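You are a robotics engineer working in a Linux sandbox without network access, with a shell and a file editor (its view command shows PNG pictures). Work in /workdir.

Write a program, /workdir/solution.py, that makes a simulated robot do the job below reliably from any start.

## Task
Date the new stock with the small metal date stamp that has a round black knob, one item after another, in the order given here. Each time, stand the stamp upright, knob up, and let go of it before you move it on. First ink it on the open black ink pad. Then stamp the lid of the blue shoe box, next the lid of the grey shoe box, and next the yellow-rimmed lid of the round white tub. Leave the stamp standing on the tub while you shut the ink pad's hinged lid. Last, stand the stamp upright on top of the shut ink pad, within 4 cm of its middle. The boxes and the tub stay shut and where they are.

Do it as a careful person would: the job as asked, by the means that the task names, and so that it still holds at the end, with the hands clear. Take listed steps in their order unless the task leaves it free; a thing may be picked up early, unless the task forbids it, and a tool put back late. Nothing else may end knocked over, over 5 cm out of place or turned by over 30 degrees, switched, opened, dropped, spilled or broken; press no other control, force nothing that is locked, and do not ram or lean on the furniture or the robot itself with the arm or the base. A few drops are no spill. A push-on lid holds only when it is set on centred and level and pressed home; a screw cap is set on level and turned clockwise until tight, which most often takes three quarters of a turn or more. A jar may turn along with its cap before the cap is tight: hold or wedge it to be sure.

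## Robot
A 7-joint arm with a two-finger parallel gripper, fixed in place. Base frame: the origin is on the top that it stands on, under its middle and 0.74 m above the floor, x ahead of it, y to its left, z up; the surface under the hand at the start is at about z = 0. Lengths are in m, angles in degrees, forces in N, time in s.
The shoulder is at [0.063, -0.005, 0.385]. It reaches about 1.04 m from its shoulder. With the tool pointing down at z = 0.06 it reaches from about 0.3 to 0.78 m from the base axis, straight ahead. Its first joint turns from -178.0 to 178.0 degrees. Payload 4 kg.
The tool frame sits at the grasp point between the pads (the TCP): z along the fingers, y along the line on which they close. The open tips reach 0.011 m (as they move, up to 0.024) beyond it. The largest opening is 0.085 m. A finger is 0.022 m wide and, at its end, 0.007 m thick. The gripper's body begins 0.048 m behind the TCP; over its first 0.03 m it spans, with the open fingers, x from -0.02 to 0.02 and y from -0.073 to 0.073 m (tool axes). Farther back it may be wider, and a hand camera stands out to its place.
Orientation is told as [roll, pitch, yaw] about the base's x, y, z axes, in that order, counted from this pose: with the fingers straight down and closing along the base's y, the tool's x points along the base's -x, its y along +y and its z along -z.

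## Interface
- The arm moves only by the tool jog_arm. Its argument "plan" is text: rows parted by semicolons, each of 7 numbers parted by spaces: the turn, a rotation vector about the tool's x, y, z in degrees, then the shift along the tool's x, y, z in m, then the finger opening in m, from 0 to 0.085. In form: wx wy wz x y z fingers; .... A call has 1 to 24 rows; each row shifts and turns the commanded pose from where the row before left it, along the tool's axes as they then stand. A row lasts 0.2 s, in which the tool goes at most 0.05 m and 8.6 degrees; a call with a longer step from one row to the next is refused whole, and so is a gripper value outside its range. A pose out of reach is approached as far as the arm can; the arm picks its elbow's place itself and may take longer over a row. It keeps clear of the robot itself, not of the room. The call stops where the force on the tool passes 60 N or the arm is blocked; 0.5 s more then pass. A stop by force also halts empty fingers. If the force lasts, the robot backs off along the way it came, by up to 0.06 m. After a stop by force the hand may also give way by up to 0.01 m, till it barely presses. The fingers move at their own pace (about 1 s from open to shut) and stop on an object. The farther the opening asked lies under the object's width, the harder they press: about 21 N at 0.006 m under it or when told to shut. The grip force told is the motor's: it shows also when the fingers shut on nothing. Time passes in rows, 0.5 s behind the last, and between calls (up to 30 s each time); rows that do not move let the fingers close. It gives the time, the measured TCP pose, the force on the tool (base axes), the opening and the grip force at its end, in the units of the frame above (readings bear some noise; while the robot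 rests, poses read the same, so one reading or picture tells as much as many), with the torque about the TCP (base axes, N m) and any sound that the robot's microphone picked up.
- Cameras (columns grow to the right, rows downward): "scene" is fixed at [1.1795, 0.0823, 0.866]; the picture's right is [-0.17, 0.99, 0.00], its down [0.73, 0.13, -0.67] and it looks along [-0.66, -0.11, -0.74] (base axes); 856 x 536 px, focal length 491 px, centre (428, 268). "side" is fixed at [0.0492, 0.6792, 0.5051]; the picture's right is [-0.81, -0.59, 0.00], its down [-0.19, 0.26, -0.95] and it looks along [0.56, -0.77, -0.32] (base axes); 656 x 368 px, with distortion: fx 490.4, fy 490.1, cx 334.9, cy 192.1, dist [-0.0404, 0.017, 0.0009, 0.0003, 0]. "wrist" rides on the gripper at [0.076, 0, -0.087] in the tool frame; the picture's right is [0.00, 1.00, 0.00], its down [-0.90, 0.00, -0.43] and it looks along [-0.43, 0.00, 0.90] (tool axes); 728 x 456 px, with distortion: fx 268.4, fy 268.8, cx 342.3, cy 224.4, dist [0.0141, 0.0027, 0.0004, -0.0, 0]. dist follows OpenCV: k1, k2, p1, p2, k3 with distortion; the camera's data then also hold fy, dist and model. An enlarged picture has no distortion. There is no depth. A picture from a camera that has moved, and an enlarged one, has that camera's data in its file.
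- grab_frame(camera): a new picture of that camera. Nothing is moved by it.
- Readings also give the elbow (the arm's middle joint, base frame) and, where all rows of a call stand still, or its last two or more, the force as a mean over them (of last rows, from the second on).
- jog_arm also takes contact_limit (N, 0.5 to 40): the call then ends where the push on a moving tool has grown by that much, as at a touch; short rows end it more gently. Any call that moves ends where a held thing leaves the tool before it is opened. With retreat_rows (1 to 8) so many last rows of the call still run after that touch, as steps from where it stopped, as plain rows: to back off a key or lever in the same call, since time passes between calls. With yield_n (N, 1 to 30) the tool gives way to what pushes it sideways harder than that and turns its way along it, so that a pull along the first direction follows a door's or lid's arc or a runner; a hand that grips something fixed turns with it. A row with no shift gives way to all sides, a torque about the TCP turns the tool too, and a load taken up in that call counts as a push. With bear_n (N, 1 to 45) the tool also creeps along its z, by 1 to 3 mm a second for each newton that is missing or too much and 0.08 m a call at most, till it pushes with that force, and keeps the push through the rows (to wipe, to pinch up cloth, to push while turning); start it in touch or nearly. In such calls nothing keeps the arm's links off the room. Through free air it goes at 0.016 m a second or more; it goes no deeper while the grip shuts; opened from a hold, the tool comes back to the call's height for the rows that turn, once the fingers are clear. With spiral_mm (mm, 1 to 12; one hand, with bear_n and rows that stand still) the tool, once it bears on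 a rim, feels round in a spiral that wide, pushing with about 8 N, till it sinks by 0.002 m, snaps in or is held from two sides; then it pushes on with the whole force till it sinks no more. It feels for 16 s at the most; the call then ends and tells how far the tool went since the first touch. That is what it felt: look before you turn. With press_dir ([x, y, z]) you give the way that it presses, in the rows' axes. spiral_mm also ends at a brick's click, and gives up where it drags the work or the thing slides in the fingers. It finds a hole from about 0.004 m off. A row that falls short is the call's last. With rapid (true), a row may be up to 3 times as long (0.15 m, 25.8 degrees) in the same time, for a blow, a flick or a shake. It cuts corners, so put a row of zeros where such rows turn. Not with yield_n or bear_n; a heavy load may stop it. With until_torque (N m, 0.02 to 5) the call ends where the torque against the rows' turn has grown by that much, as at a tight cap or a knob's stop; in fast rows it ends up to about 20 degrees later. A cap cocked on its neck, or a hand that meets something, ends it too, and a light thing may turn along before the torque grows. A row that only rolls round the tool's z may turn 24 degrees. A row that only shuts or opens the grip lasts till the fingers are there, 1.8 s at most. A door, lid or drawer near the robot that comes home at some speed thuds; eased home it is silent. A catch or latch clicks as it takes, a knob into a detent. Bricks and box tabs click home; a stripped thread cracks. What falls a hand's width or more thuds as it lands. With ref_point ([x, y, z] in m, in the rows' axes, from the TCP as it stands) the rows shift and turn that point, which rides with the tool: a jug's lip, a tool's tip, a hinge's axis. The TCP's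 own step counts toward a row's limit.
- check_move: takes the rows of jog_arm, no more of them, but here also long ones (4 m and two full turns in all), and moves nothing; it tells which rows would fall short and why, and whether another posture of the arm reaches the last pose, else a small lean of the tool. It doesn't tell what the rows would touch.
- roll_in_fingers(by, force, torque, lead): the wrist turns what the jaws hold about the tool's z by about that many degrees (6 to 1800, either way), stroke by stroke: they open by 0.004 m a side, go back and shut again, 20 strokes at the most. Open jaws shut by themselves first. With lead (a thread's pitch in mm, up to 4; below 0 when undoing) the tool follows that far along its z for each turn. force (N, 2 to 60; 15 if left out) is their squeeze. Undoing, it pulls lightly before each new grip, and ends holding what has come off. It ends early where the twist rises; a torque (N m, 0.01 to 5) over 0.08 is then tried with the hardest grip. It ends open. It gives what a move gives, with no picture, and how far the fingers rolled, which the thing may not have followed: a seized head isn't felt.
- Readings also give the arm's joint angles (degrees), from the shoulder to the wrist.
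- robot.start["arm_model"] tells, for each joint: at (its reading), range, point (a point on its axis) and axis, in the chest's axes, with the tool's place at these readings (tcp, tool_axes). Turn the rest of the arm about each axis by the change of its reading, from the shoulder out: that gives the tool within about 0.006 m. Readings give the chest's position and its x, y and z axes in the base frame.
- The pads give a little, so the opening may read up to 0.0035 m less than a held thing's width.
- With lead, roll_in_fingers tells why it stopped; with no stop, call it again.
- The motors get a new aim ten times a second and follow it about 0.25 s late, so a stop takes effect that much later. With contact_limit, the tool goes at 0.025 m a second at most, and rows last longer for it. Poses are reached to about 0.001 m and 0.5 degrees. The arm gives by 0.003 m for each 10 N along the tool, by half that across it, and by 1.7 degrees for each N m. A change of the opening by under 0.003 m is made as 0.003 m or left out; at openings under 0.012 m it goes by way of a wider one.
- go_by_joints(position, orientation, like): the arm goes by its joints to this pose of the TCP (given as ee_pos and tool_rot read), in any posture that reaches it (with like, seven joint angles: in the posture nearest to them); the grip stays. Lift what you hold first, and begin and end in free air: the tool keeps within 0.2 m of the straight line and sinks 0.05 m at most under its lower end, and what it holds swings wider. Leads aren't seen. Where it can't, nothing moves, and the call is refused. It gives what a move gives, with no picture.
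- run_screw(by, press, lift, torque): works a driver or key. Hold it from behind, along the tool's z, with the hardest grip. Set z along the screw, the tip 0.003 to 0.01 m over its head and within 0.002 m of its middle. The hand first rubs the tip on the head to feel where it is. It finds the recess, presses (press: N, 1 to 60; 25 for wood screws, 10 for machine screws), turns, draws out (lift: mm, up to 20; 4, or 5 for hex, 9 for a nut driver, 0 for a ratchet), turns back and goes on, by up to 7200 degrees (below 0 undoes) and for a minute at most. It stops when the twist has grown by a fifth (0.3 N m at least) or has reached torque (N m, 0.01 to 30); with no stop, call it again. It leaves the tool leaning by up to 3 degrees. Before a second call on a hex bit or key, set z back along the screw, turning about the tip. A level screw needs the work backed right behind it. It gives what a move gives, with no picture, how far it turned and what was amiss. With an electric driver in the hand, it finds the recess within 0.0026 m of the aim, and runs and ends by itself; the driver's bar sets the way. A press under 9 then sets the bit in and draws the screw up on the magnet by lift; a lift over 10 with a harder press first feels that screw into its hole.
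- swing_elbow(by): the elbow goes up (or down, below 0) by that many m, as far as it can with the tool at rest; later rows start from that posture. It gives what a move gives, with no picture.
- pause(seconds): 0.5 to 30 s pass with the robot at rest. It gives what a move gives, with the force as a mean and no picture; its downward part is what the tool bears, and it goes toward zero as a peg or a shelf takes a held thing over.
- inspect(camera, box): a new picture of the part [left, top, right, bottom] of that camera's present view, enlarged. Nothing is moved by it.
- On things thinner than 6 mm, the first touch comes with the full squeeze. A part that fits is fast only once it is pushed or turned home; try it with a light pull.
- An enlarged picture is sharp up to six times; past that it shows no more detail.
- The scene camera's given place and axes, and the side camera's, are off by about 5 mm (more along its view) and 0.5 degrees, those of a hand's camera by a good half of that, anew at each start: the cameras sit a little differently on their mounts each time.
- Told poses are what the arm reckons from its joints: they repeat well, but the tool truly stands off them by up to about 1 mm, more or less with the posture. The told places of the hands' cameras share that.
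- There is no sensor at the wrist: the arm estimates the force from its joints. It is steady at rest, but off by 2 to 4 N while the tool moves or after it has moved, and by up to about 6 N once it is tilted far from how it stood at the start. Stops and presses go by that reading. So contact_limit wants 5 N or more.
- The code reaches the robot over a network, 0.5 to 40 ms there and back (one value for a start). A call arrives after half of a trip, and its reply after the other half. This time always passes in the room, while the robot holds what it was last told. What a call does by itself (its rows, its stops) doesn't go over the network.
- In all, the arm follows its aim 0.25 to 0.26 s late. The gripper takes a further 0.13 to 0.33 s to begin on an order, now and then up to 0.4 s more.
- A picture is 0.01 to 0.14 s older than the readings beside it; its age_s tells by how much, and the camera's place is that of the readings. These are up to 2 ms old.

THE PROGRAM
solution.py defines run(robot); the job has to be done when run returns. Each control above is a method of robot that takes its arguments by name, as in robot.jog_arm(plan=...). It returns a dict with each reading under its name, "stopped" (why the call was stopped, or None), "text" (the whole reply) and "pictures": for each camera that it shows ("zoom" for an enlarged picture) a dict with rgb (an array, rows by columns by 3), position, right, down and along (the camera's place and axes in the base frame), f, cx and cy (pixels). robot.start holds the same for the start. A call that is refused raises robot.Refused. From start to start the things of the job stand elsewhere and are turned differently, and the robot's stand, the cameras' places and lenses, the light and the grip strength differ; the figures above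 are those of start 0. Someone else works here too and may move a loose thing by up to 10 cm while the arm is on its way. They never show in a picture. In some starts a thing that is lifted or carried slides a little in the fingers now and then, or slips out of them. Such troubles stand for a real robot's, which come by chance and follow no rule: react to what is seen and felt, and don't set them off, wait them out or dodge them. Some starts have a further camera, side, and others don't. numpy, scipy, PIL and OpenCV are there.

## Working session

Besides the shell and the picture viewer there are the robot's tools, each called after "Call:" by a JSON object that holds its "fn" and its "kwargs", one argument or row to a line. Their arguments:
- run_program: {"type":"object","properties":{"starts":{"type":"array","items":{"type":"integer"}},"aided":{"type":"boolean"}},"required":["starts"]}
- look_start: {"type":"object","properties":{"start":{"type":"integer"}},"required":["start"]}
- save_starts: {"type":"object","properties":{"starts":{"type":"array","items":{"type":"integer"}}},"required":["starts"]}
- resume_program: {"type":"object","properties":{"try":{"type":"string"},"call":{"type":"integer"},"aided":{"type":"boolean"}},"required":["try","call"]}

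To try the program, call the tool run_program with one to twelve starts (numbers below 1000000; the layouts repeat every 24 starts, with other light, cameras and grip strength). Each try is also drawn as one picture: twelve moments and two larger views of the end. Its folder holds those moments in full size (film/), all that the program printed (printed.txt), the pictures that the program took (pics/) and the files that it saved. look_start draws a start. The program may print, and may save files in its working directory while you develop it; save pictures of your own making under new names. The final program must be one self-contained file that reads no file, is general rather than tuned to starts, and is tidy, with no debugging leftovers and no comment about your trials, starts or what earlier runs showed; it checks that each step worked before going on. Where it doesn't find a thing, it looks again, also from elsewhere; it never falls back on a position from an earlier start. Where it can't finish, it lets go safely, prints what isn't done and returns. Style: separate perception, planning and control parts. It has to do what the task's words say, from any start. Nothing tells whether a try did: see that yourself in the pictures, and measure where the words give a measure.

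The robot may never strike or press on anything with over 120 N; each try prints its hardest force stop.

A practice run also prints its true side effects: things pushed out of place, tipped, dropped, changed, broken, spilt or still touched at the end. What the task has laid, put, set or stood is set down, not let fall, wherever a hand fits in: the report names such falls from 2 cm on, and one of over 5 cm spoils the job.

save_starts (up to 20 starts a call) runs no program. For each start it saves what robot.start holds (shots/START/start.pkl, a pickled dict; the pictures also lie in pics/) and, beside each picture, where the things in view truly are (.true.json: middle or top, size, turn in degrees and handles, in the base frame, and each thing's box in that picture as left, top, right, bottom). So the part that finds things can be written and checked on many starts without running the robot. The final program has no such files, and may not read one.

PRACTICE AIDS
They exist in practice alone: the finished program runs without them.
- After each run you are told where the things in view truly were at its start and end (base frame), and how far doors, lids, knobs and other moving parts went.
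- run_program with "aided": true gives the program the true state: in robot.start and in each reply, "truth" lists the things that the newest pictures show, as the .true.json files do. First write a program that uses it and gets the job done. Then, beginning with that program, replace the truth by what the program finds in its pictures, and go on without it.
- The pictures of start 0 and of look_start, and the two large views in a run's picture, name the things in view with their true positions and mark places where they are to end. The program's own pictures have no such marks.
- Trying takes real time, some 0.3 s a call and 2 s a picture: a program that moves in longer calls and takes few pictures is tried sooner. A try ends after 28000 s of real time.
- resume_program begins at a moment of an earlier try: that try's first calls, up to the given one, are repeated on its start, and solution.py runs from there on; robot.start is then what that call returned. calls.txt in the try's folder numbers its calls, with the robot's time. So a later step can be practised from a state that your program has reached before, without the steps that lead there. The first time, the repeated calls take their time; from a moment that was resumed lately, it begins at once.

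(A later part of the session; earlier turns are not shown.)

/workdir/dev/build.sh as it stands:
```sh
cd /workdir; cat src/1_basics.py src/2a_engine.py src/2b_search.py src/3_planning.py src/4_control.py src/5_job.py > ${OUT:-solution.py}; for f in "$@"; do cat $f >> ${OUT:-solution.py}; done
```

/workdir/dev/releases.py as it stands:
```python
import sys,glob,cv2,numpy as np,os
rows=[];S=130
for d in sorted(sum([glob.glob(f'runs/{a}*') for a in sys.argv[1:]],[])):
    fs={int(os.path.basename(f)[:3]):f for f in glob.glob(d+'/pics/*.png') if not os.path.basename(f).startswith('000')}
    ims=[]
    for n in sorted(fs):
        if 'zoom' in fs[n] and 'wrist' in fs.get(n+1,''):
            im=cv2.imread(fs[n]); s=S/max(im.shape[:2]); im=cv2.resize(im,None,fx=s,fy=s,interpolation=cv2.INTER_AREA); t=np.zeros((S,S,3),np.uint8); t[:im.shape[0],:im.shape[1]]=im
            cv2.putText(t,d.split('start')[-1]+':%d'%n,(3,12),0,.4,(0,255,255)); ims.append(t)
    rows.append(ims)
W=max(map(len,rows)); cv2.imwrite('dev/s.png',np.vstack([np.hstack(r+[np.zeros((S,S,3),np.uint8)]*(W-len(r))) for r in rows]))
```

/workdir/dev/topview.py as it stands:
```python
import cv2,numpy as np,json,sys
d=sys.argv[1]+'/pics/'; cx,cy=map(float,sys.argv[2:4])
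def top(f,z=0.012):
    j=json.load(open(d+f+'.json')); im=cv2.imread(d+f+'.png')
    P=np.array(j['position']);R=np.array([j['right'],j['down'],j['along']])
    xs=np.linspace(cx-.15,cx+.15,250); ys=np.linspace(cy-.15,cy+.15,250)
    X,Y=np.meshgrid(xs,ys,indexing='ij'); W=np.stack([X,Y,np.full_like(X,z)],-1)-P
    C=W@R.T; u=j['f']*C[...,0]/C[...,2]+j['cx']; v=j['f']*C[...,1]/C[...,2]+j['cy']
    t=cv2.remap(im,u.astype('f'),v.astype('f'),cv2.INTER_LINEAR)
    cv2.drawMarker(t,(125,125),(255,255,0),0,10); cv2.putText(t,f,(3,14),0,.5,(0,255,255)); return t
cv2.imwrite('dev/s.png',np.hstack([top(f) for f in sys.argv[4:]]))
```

Call:
{"fn": "resume_program", "kwargs": {
  "try": "063_start331",
  "call": 103,
  "aided": true
}}

```text
start 331: the program ran to its end; ended at 165 s after 1 calls; force stops 0; side effects: none; picture: runs/066_start331/film.png
truly, at the start (base frame, m): date stamp middle [0.407, 0.165, 0.041], turned -111.0 degrees; ink pad middle [0.559, 0.024, 0.007], turned 118.0 degrees; box lid middle [0.82, -0.175, 0.102], turned 180.0 degrees; box lid middle [0.4, -0.175, 0.102], turned 180.0 degrees; lid middle [0.939, 0.041, 0.106], turned -7.0 degrees; ink pad lid middle [0.511, -0.002, 0.04], turned to 110.1 degrees (shut 0.0, open 180.0); shoe box middle [0.4, -0.175, 0.058], turned 180.0 degrees; trail shoe middle [0.031, -0.288, 0.278], turned -89.0 degrees; green-striped trainer middle [0.032, -0.281, 0.447], turned -90.0 degrees
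truly, at the end (base frame, m): date stamp middle [0.94, 0.04, 0.151], turned -162.0 degrees; ink pad middle [0.621, 0.033, 0.007], turned 113.0 degrees; box lid middle [0.82, -0.175, 0.102], turned 180.0 degrees; box lid middle [0.4, -0.175, 0.102], turned 180.0 degrees; lid middle [0.939, 0.041, 0.106], turned -7.0 degrees; ink pad lid middle [0.6, 0.024, 0.042], turned to 60.2 degrees (shut 0.0, open 180.0); shoe box middle [0.4, -0.175, 0.058], turned 180.0 degrees; shoe box middle [0.82, -0.175, 0.058], turned 180.0 degrees; soda crystals tub middle [0.939, 0.041, 0.054], turned -7.0 degrees
truly, parts that move: ink pad lid turns from 0 (shut) to 180 (open) degrees: 110.1 at the start, 60.2 to 111.5 on the way, 60.2 at the end
{'ee_pos': [0.5755, 0.0302, 0.0471], 'tool_rot': [0.1, -0.3, 112.8], 'contact_force': [-1.3, 2.6, 0.4], 'opening': 0.0, 'stopped': None}
```

```bash
cd /workdir && cat > solution.py <<'E'
import numpy as np
from scipy.spatial.transform import Rotation
def run(robot):
    s = robot.start
    R = Rotation.from_euler("xyz", s["tool_rot"], degrees=True).as_matrix() @ np.diag([-1., 1., -1.])
    def go(d, n, **k):
        return robot.jog_arm(plan=";".join(["0 0 0 %f %f %f 0" % tuple(R.T @ np.array(d) / n)] * n), **k)
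    go([-0.93 * .034, -0.37 * .034, 0], 8, contact_limit=8)
    go([0.01, 0.004, 0], 2); go([0, 0, 0.1], 4)
    robot.grab_frame(camera="wrist")
E
```

```text
(no output)
```

Call:
{"fn": "resume_program", "kwargs": {
  "try": "063_start331",
  "call": 128,
  "aided": true
}}

```text
start 331: the program ran to its end; ended at 220 s after 4 calls; force stops 0; side effects: none; picture: runs/067_start331/film.png
truly, at the start (base frame, m): date stamp middle [0.407, 0.165, 0.041], turned -111.0 degrees; ink pad middle [0.559, 0.024, 0.007], turned 118.0 degrees; box lid middle [0.82, -0.175, 0.102], turned 180.0 degrees; box lid middle [0.4, -0.175, 0.102], turned 180.0 degrees; lid middle [0.939, 0.041, 0.106], turned -7.0 degrees; ink pad lid middle [0.511, -0.002, 0.04], turned to 110.1 degrees (shut 0.0, open 180.0); shoe box middle [0.4, -0.175, 0.058], turned 180.0 degrees; trail shoe middle [0.031, -0.288, 0.278], turned -89.0 degrees; green-striped trainer middle [0.032, -0.281, 0.447], turned -90.0 degrees
truly, at the end (base frame, m): date stamp middle [0.94, 0.04, 0.151], turned -162.0 degrees; ink pad middle [0.561, 0.008, 0.007], turned 113.0 degrees; box lid middle [0.82, -0.175, 0.102], turned 180.0 degrees; box lid middle [0.4, -0.175, 0.102], turned 180.0 degrees; lid middle [0.939, 0.041, 0.106], turned -7.0 degrees; ink pad lid middle [0.561, 0.008, 0.014], turned to -0.0 degrees (shut 0.0, open 180.0); shoe box middle [0.82, -0.175, 0.058], turned 180.0 degrees; shoe box middle [0.4, -0.175, 0.058], turned 180.0 degrees; soda crystals tub middle [0.939, 0.041, 0.054], turned -7.0 degrees
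truly, parts that move: ink pad lid turns from 0 (shut) to 180 (open) degrees: 110.1 at the start, -0 to 111.5 on the way, -0 at the end
```

```bash
cd /workdir && bash dev/build.sh && md5sum solution.py
```

```text
08564edc4be5525a4a761353e8f10d2d  solution.py
```

Call:
{"fn": "run_program", "kwargs": {
  "starts": [4800,4801,4802,4803,4804,4805,4806,4807,4808,4809,4810,4811]
}}

```text
start 4800: the program ran to its end; ended at 214 s after 136 calls; force stops 0; side effects: none; picture: runs/068_start4800/film.png
truly, at the start (base frame, m): date stamp middle [0.336, -0.033, 0.041], turned 72.0 degrees; ink pad middle [0.565, 0.048, 0.007], turned -112.0 degrees; box lid middle [0.82, -0.303, 0.102], turned -180.0 degrees; box lid middle [0.4, -0.303, 0.102], turned -180.0 degrees; lid middle [0.792, 0.167, 0.106], turned 119.0 degrees; ink pad lid middle [0.615, 0.027, 0.04], turned to 110.1 degrees (shut 0.0, open 180.0); soda crystals tub middle [0.792, 0.167, 0.054], turned 119.0 degrees
truly, at the end (base frame, m): date stamp middle [0.565, 0.048, 0.056], turned 25.0 degrees; ink pad middle [0.565, 0.048, 0.007], turned -113.0 degrees; box lid middle [0.82, -0.303, 0.102], turned 180.0 degrees; box lid middle [0.4, -0.303, 0.102], turned -180.0 degrees; lid middle [0.792, 0.167, 0.106], turned 119.0 degrees; ink pad lid middle [0.565, 0.048, 0.014], turned to -0.0 degrees (shut 0.0, open 180.0); soda crystals tub middle [0.792, 0.167, 0.054], turned 119.0 degrees; shoe box middle [0.4, -0.303, 0.058], turned -180.0 degrees
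truly, parts that move: ink pad lid turns from 0 (shut) to 180 (open) degrees: 110.1 at the start, -0 to 110.1 on the way, -0 at the end

start 4801: the program ran to its end; ended at 459 s after 279 calls; force stops 0; side effects: none; picture: runs/068_start4801/film.png
truly, at the start (base frame, m): date stamp middle [0.367, -0.021, 0.041], turned 172.0 degrees; ink pad middle [0.459, 0.209, 0.007], turned 116.0 degrees; box lid middle [0.82, -0.277, 0.102], turned 180.0 degrees; box lid middle [0.4, -0.277, 0.102], turned 180.0 degrees; lid middle [0.677, -0.047, 0.106], turned 155.0 degrees; ink pad lid middle [0.41, 0.185, 0.04], turned to 110.1 degrees (shut 0.0, open 180.0); shoe box middle [0.4, -0.277, 0.058], turned 180.0 degrees; green-striped trainer middle [0.032, -0.281, 0.447], turned -90.0 degrees; trail shoe middle [0.031, -0.288, 0.278], turned -89.0 degrees
truly, at the end (base frame, m): date stamp middle [0.466, 0.213, 0.056], turned 48.0 degrees; ink pad middle [0.459, 0.209, 0.007], turned 115.0 degrees; box lid middle [0.82, -0.277, 0.102], turned 180.0 degrees; box lid middle [0.4, -0.277, 0.102], turned 180.0 degrees; lid middle [0.677, -0.047, 0.106], turned 155.0 degrees; ink pad lid middle [0.459, 0.209, 0.014], turned to -0.0 degrees (shut 0.0, open 180.0); soda crystals tub middle [0.677, -0.047, 0.054], turned 155.0 degrees
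truly, parts that move: ink pad lid turns from 0 (shut) to 180 (open) degrees: 110.1 at the start, -0 to 111.8 on the way, -0 at the end

start 4802: the program ran to its end; ended at 220 s after 131 calls; force stops 0; side effects: none; picture: runs/068_start4802/film.png
truly, at the start (base frame, m): date stamp middle [0.411, 0.31, 0.041], turned -179.0 degrees; ink pad middle [0.438, 0.469, 0.007], turned -167.0 degrees; box lid middle [0.729, 0.418, 0.102], turned -135.0 degrees; box lid middle [0.432, 0.121, 0.102], turned -135.0 degrees; lid middle [0.702, 0.678, 0.106], turned -57.0 degrees; ink pad lid middle [0.45, 0.416, 0.04], turned to 110.1 degrees (shut 0.0, open 180.0); shoe box middle [0.432, 0.121, 0.058], turned -135.0 degrees
truly, at the end (base frame, m): date stamp middle [0.437, 0.469, 0.056], turned 113.0 degrees; ink pad middle [0.438, 0.469, 0.007], turned -167.0 degrees; box lid middle [0.729, 0.418, 0.102], turned -135.0 degrees; box lid middle [0.432, 0.121, 0.102], turned -135.0 degrees; lid middle [0.702, 0.678, 0.106], turned -57.0 degrees; ink pad lid middle [0.438, 0.469, 0.014], turned to -0.0 degrees (shut 0.0, open 180.0); shoe box middle [0.432, 0.121, 0.058], turned -135.0 degrees; shoe box middle [0.729, 0.418, 0.058], turned -135.0 degrees; soda crystals tub middle [0.702, 0.678, 0.054], turned -57.0 degrees
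truly, parts that move: ink pad lid turns from 0 (shut) to 180 (open) degrees: 110.1 at the start, -0 to 110.1 on the way, -0 at the end

start 4803: the program ran to its end; ended at 210 s after 133 calls; force stops 0; side effects: none; picture: runs/068_start4803/film.png
truly, at the start (base frame, m): date stamp middle [0.344, 0.186, 0.041], turned 44.0 degrees; ink pad middle [0.454, -0.007, 0.007], turned -152.0 degrees; box lid middle [0.77, -0.271, 0.102], turned 180.0 degrees; box lid middle [0.35, -0.271, 0.102], turned 180.0 degrees; lid middle [0.874, 0.107, 0.106], turned -64.0 degrees; ink pad lid middle [0.479, -0.055, 0.04], turned to 110.1 degrees (shut 0.0, open 180.0); shoe box middle [0.35, -0.271, 0.058], turned 180.0 degrees; trail shoe middle [-0.019, -0.338, 0.278], turned -89.0 degrees; green-striped trainer middle [-0.018, -0.33, 0.447], turned -90.0 degrees; mesh trainer middle [-0.029, -0.338, 0.101], turned -89.0 degrees
truly, at the end (base frame, m): date stamp middle [0.456, -0.007, 0.056], turned -62.0 degrees; ink pad middle [0.454, -0.007, 0.007], turned -152.0 degrees; box lid middle [0.77, -0.271, 0.102], turned 180.0 degrees; box lid middle [0.35, -0.271, 0.102], turned 180.0 degrees; lid middle [0.874, 0.107, 0.106], turned -64.0 degrees; ink pad lid middle [0.454, -0.007, 0.014], turned to -0.0 degrees (shut 0.0, open 180.0); shoe box middle [0.35, -0.271, 0.058], turned 180.0 degrees
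truly, parts that move: ink pad lid turns from 0 (shut) to 180 (open) degrees: 110.1 at the start, -0 to 110.1 on the way, -0 at the end

start 4804: the program ran to its end; ended at 225 s after 136 calls; force stops 0; side effects: none; picture: runs/068_start4804/film.png
truly, at the start (base frame, m): date stamp middle [0.331, 0.026, 0.041], turned 80.0 degrees; ink pad middle [0.663, 0.068, 0.007], turned 23.0 degrees; box lid middle [0.82, -0.291, 0.102], turned 180.0 degrees; box lid middle [0.4, -0.291, 0.102], turned 180.0 degrees; lid middle [0.958, -0.027, 0.106], turned 14.0 degrees; ink pad lid middle [0.641, 0.118, 0.04], turned to 110.1 degrees (shut 0.0, open 180.0); green-striped trainer middle [0.032, -0.331, 0.447], turned -90.0 degrees; trail shoe middle [0.031, -0.338, 0.278], turned -89.0 degrees; shoe box middle [0.4, -0.291, 0.058], turned 180.0 degrees; green-striped trainer middle [-0.081, -0.33, 0.446], turned -91.0 degrees; trail shoe middle [-0.081, -0.34, 0.277], turned -91.0 degrees; mesh trainer middle [0.021, -0.338, 0.101], turned -89.0 degrees
truly, at the end (base frame, m): date stamp middle [0.661, 0.07, 0.056], turned 43.0 degrees; ink pad middle [0.663, 0.068, 0.007], turned 24.0 degrees; box lid middle [0.82, -0.291, 0.102], turned 180.0 degrees; box lid middle [0.4, -0.291, 0.102], turned 180.0 degrees; lid middle [0.958, -0.027, 0.106], turned 14.0 degrees; ink pad lid middle [0.663, 0.068, 0.014], turned to -0.0 degrees (shut 0.0, open 180.0); soda crystals tub middle [0.958, -0.027, 0.054], turned 14.0 degrees; shoe box middle [0.4, -0.291, 0.058], turned 180.0 degrees; shoe box middle [0.82, -0.291, 0.058], turned 180.0 degrees
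truly, parts that move: ink pad lid turns from 0 (shut) to 180 (open) degrees: 110.1 at the start, -0 to 110.1 on the way, -0 at the end

start 4805: the program ran to its end; ended at 252 s after 151 calls; force stops 0; side effects: none; picture: runs/068_start4805/film.png
truly, at the start (base frame, m): date stamp middle [0.346, 0.077, 0.041], turned -125.0 degrees; ink pad middle [0.846, 0.073, 0.007], turned 26.0 degrees; box lid middle [0.97, -0.22, 0.102], turned -180.0 degrees; box lid middle [0.55, -0.22, 0.102], turned -180.0 degrees; lid middle [1.053, 0.021, 0.106], turned -178.0 degrees; ink pad lid middle [0.822, 0.122, 0.04], turned to 110.1 degrees (shut 0.0, open 180.0); green-striped trainer middle [0.182, -0.33, 0.447], turned -90.0 degrees; trail shoe middle [0.181, -0.338, 0.278], turned -89.0 degrees; green-striped trainer middle [0.069, -0.331, 0.446], turned -91.0 degrees; trail shoe middle [0.069, -0.34, 0.277], turned -91.0 degrees; shoe box middle [0.55, -0.22, 0.058], turned -180.0 degrees; mesh trainer middle [0.171, -0.338, 0.101], turned -89.0 degrees
truly, at the end (base frame, m): date stamp middle [0.847, 0.068, 0.056], turned 150.0 degrees; ink pad middle [0.846, 0.073, 0.007], turned 26.0 degrees; box lid middle [0.97, -0.22, 0.102], turned -180.0 degrees; box lid middle [0.55, -0.22, 0.102], turned -180.0 degrees; lid middle [1.053, 0.021, 0.106], turned -178.0 degrees; ink pad lid middle [0.846, 0.073, 0.014], turned to -0.0 degrees (shut 0.0, open 180.0); soda crystals tub middle [1.053, 0.021, 0.054], turned -178.0 degrees; shoe box middle [0.55, -0.22, 0.058], turned -180.0 degrees; shoe box middle [0.97, -0.22, 0.058], turned -180.0 degrees
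truly, parts that move: ink pad lid turns from 0 (shut) to 180 (open) degrees: 110.1 at the start, -0 to 110.1 on the way, -0 at the end

start 4806: the program ran to its end; ended at 201 s after 127 calls; force stops 0; side effects: none; picture: runs/068_start4806/film.png
truly, at the start (base frame, m): date stamp middle [0.326, 0.24, 0.041], turned -114.0 degrees; ink pad middle [0.52, 0.215, 0.007], turned 164.0 degrees; box lid middle [0.82, -0.047, 0.102], turned 180.0 degrees; box lid middle [0.4, -0.047, 0.102], turned 180.0 degrees; lid middle [0.673, 0.187, 0.106], turned 69.0 degrees; ink pad lid middle [0.505, 0.162, 0.04], turned to 110.1 degrees (shut 0.0, open 180.0); shoe box middle [0.4, -0.047, 0.058], turned 180.0 degrees; shoe box middle [0.82, -0.047, 0.058], turned 180.0 degrees; soda crystals tub middle [0.673, 0.187, 0.054], turned 69.0 degrees
truly, at the end (base frame, m): date stamp middle [0.52, 0.215, 0.056], turned 162.0 degrees; ink pad middle [0.52, 0.215, 0.007], turned 164.0 degrees; box lid middle [0.82, -0.047, 0.102], turned 180.0 degrees; box lid middle [0.4, -0.047, 0.102], turned 180.0 degrees; lid middle [0.673, 0.187, 0.106], turned 69.0 degrees; ink pad lid middle [0.52, 0.215, 0.014], turned to -0.0 degrees (shut 0.0, open 180.0); soda crystals tub middle [0.673, 0.187, 0.054], turned 69.0 degrees; shoe box middle [0.4, -0.047, 0.058], turned 180.0 degrees
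truly, parts that move: ink pad lid turns from 0 (shut) to 180 (open) degrees: 110.1 at the start, -0 to 110.1 on the way, -0 at the end

start 4807: the program ran to its end; ended at 196 s after 130 calls; force stops 0; side effects: none; picture: runs/068_start4807/film.png
truly, at the start (base frame, m): date stamp middle [0.564, 0.419, 0.041], turned -131.0 degrees; ink pad middle [0.552, 0.07, 0.007], turned -3.0 degrees; box lid middle [0.294, -0.17, 0.102], turned 90.0 degrees; box lid middle [0.294, 0.25, 0.102], turned 90.0 degrees; lid middle [0.481, -0.089, 0.106], turned -23.0 degrees; ink pad lid middle [0.555, 0.125, 0.04], turned to 110.1 degrees (shut 0.0, open 180.0); soda crystals tub middle [0.481, -0.089, 0.054], turned -23.0 degrees; shoe box middle [0.294, -0.17, 0.058], turned 90.0 degrees
truly, at the end (base frame, m): date stamp middle [0.552, 0.07, 0.056], turned 153.0 degrees; ink pad middle [0.552, 0.07, 0.007], turned -3.0 degrees; box lid middle [0.294, -0.17, 0.102], turned 90.0 degrees; box lid middle [0.294, 0.25, 0.102], turned 90.0 degrees; lid middle [0.481, -0.089, 0.106], turned -23.0 degrees; ink pad lid middle [0.552, 0.07, 0.014], turned to -0.0 degrees (shut 0.0, open 180.0); soda crystals tub middle [0.481, -0.089, 0.054], turned -23.0 degrees; shoe box middle [0.294, 0.25, 0.058], turned 90.0 degrees; shoe box middle [0.294, -0.17, 0.058], turned 90.0 degrees
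truly, parts that move: ink pad lid turns from 0 (shut) to 180 (open) degrees: 110.1 at the start, -0 to 110.1 on the way, -0 at the end

start 4808: the program ran to its end; ended at 215 s after 137 calls; force stops 0; side effects: none; picture: runs/068_start4808/film.png
truly, at the start (base frame, m): date stamp middle [0.353, 0.17, 0.041], turned 125.0 degrees; ink pad middle [0.613, 0.08, 0.007], turned -47.0 degrees; box lid middle [0.87, -0.116, 0.102], turned -180.0 degrees; box lid middle [0.45, -0.116, 0.102], turned -180.0 degrees; lid middle [0.964, 0.131, 0.106], turned 42.0 degrees; ink pad lid middle [0.653, 0.118, 0.04], turned to 110.1 degrees (shut 0.0, open 180.0); shoe box middle [0.45, -0.116, 0.058], turned -180.0 degrees
truly, at the end (base frame, m): date stamp middle [0.612, 0.081, 0.056], turned -134.0 degrees; ink pad middle [0.613, 0.08, 0.007], turned -47.0 degrees; box lid middle [0.87, -0.116, 0.102], turned 180.0 degrees; box lid middle [0.45, -0.116, 0.102], turned -180.0 degrees; lid middle [0.964, 0.131, 0.106], turned 42.0 degrees; ink pad lid middle [0.613, 0.08, 0.014], turned to -0.0 degrees (shut 0.0, open 180.0); shoe box middle [0.45, -0.116, 0.058], turned -180.0 degrees; shoe box middle [0.87, -0.116, 0.058], turned 180.0 degrees
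truly, parts that move: ink pad lid turns from 0 (shut) to 180 (open) degrees: 110.1 at the start, -0 to 110.1 on the way, -0 at the end

start 4809: the program ran to its end; ended at 215 s after 138 calls; force stops 0; side effects: none; picture: runs/068_start4809/film.png
truly, at the start (base frame, m): date stamp middle [0.356, 0.154, 0.041], turned 137.0 degrees; ink pad middle [0.645, 0.058, 0.007], turned -102.0 degrees; box lid middle [0.82, -0.128, 0.102], turned -180.0 degrees; box lid middle [0.4, -0.128, 0.102], turned -180.0 degrees; lid middle [0.862, 0.121, 0.106], turned 81.0 degrees; ink pad lid middle [0.698, 0.046, 0.04], turned to 110.1 degrees (shut 0.0, open 180.0)
truly, at the end (base frame, m): date stamp middle [0.646, 0.058, 0.056], turned -165.0 degrees; ink pad middle [0.645, 0.058, 0.007], turned -102.0 degrees; box lid middle [0.82, -0.128, 0.102], turned 180.0 degrees; box lid middle [0.4, -0.128, 0.102], turned -180.0 degrees; lid middle [0.862, 0.121, 0.106], turned 81.0 degrees; ink pad lid middle [0.645, 0.058, 0.014], turned to -0.0 degrees (shut 0.0, open 180.0); soda crystals tub middle [0.862, 0.121, 0.054], turned 81.0 degrees; shoe box middle [0.4, -0.128, 0.058], turned -180.0 degrees; shoe box middle [0.82, -0.128, 0.058], turned 180.0 degrees
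truly, parts that move: ink pad lid turns from 0 (shut) to 180 (open) degrees: 110.1 at the start, -0 to 110.1 on the way, -0 at the end

start 4810: the program ran to its end; ended at 203 s after 128 calls; force stops 0; side effects: none; picture: runs/068_start4810/film.png
truly, at the start (base frame, m): date stamp middle [0.578, 0.309, 0.041], turned 115.0 degrees; ink pad middle [0.528, -0.146, 0.007], turned 21.0 degrees; box lid middle [0.283, -0.27, 0.102], turned 90.0 degrees; box lid middle [0.283, 0.15, 0.102], turned 90.0 degrees; lid middle [0.47, -0.42, 0.106], turned -25.0 degrees; ink pad lid middle [0.509, -0.095, 0.04], turned to 110.1 degrees (shut 0.0, open 180.0); soda crystals tub middle [0.47, -0.42, 0.054], turned -25.0 degrees; shoe box middle [0.283, -0.27, 0.058], turned 90.0 degrees
truly, at the end (base frame, m): date stamp middle [0.529, -0.147, 0.056], turned -144.0 degrees; ink pad middle [0.528, -0.146, 0.007], turned 21.0 degrees; box lid middle [0.283, -0.27, 0.102], turned 90.0 degrees; box lid middle [0.283, 0.15, 0.102], turned 90.0 degrees; lid middle [0.47, -0.42, 0.106], turned -25.0 degrees; ink pad lid middle [0.528, -0.146, 0.014], turned to -0.0 degrees (shut 0.0, open 180.0); soda crystals tub middle [0.47, -0.42, 0.054], turned -25.0 degrees; shoe box middle [0.283, -0.27, 0.058], turned 90.0 degrees; shoe box middle [0.283, 0.15, 0.058], turned 90.0 degrees
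truly, parts that move: ink pad lid turns from 0 (shut) to 180 (open) degrees: 110.1 at the start, -0 to 110.1 on the way, -0 at the end

start 4811: the program ran to its end; ended at 213 s after 137 calls; force stops 0; side effects: none; picture: runs/068_start4811/film.png
truly, at the start (base frame, m): date stamp middle [0.328, 0.272, 0.041], turned -64.0 degrees; ink pad middle [0.511, 0.193, 0.007], turned -120.0 degrees; box lid middle [0.87, -0.198, 0.102], turned 180.0 degrees; box lid middle [0.45, -0.198, 0.102], turned 180.0 degrees; lid middle [0.786, 0.116, 0.106], turned -135.0 degrees; ink pad lid middle [0.558, 0.166, 0.04], turned to 110.1 degrees (shut 0.0, open 180.0)
truly, at the end (base frame, m): date stamp middle [0.508, 0.198, 0.056], turned -3.0 degrees; ink pad middle [0.511, 0.193, 0.007], turned -120.0 degrees; box lid middle [0.87, -0.198, 0.102], turned 180.0 degrees; box lid middle [0.45, -0.198, 0.102], turned 180.0 degrees; lid middle [0.786, 0.116, 0.106], turned -135.0 degrees; ink pad lid middle [0.511, 0.193, 0.014], turned to -0.0 degrees (shut 0.0, open 180.0); soda crystals tub middle [0.786, 0.116, 0.054], turned -135.0 degrees
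truly, parts that move: ink pad lid turns from 0 (shut) to 180 (open) degrees: 110.1 at the start, -0 to 110.1 on the way, -0 at the end
```

```bash
cd /workdir && cat runs/068_*/printed.txt; grep -c pause runs/063_*/calls.txt runs/068_*/calls.txt | grep -v ':0'; python3 dev/releases.py 068; python3 - <<'E'
import cv2,numpy as np
im=cv2.imread('/workdir/dev/s.png'); rows=[im[k:k+88] for k in range(0,im.shape[0],130)]
cv2.imwrite('/workdir/dev/s2.png',np.vstack(rows)); print(im.shape)
E
```

```text
runs/063_start324/calls.txt:3
runs/063_start328/calls.txt:1
runs/063_start333/calls.txt:1
runs/063_start335/calls.txt:1
runs/068_start4801/calls.txt:4
runs/068_start4805/calls.txt:3
(1560, 780, 3)
```

View /workdir/dev/s2.png

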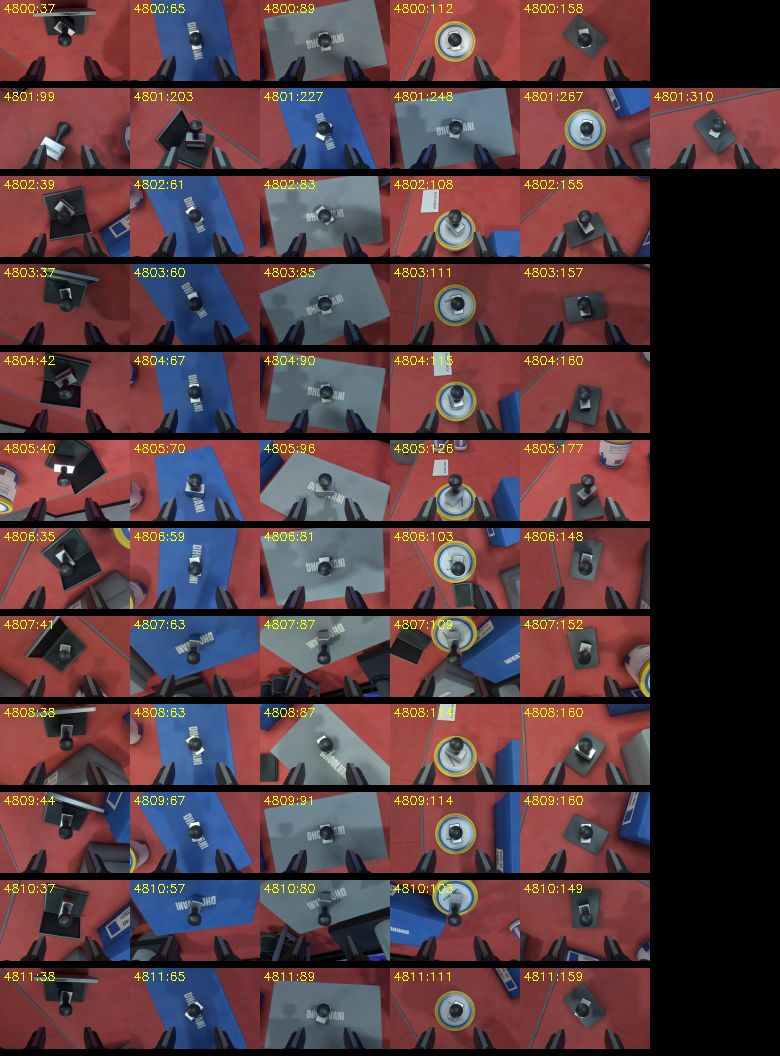

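View /workdir/runs/068_start4801/film.png

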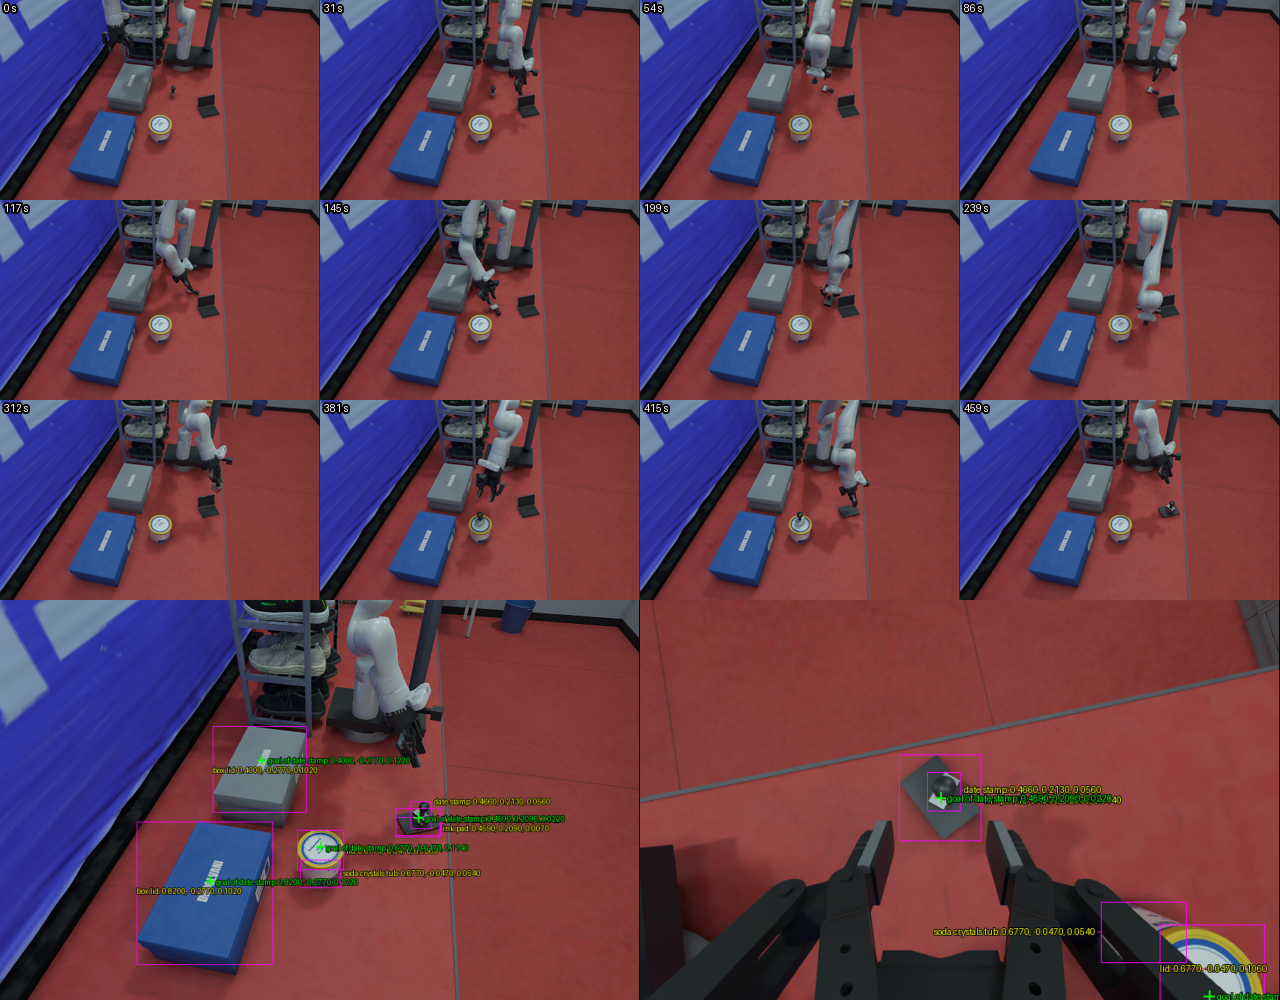

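```bash
cd /workdir && grep -n "rest(" -B6 -A3 src/2*.py src/4_control.py | head -80; for r in 063_start324 063_start328 063_start333 063_start335 068_start4801 068_start4805; do echo $r $(grep -B1 pause runs/$r/calls.txt | tr '\n' ';'); done; python3 dev/topview.py runs/068_start4801 0.459 0.209 203_zoom 204_wrist; python3 - <<'E'
import cv2,numpy as np
a=cv2.imread('/workdir/runs/068_start4801/pics/203_zoom.png'); a=cv2.resize(a,None,fx=400/a.shape[0],fy=400/a.shape[0])
cv2.imwrite('/workdir/dev/s.png',a)
E
```

```text
src/4_control.py-74-        for start, end in zip([self.frame, *frames], [*frames, frames[-1]]):
src/4_control.py-75-            turn = Rotation.from_matrix(start.axes.T @ end.axes).as_rotvec(degrees=True)
src/4_control.py-76-            rows.append([*turn, *start.local(end.origin), self.opening])
src/4_control.py-77-        plan = "; ".join(" ".join(f"{value:.5f}" for value in row) for row in rows)
src/4_control.py-78-        self.order(self.robot.jog_arm, plan=plan, **options)
src/4_control.py-79-        if not (self.reading["stopped"] or self.is_at(frames[-1])):
src/4_control.py:80:            self.rest(0.8)
src/4_control.py-81-
src/4_control.py-82-    def follow(self, way, stride, **options):
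src/4_control.py-83-        """Go straight through the frames; False where the hand was stopped or fell short."""
--
src/4_control.py-151-        """Open or shut the fingers, and so give up any grip."""
src/4_control.py-152-        self.grip = None
src/4_control.py-153-        if opening != self.opening:
src/4_control.py-154-            self.opening = opening
src/4_control.py-155-            self.order(self.robot.jog_arm, plan=f"0 0 0 0 0 0 {opening}")
src/4_control.py-156-
src/4_control.py:157:    def rest(self, seconds):
src/4_control.py-158-        self.order(self.robot.pause, seconds=seconds)
src/4_control.py-159-
src/4_control.py-160-
063_start324 48 87.2 s jog_arm;49 88.5 s pause;50 89.8 s jog_arm;51 91.2 s pause;--;53 94.6 s jog_arm;54 96.0 s pause;
063_start328 124 207.5 s jog_arm;125 208.8 s pause;
063_start333 24 45.5 s jog_arm;25 47.6 s pause;
063_start335 134 224.0 s jog_arm;135 225.3 s pause;
068_start4801 23 51.9 s jog_arm;24 53.9 s pause;--;46 85.8 s jog_arm;47 87.8 s pause;--;96 170.4 s jog_arm;97 172.4 s pause;--;120 204.8 s jog_arm;121 206.9 s pause;
068_start4805 65 116.5 s jog_arm;66 117.8 s pause;--;132 224.5 s jog_arm;133 225.8 s pause;134 227.6 s jog_arm;135 228.9 s pause;
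```

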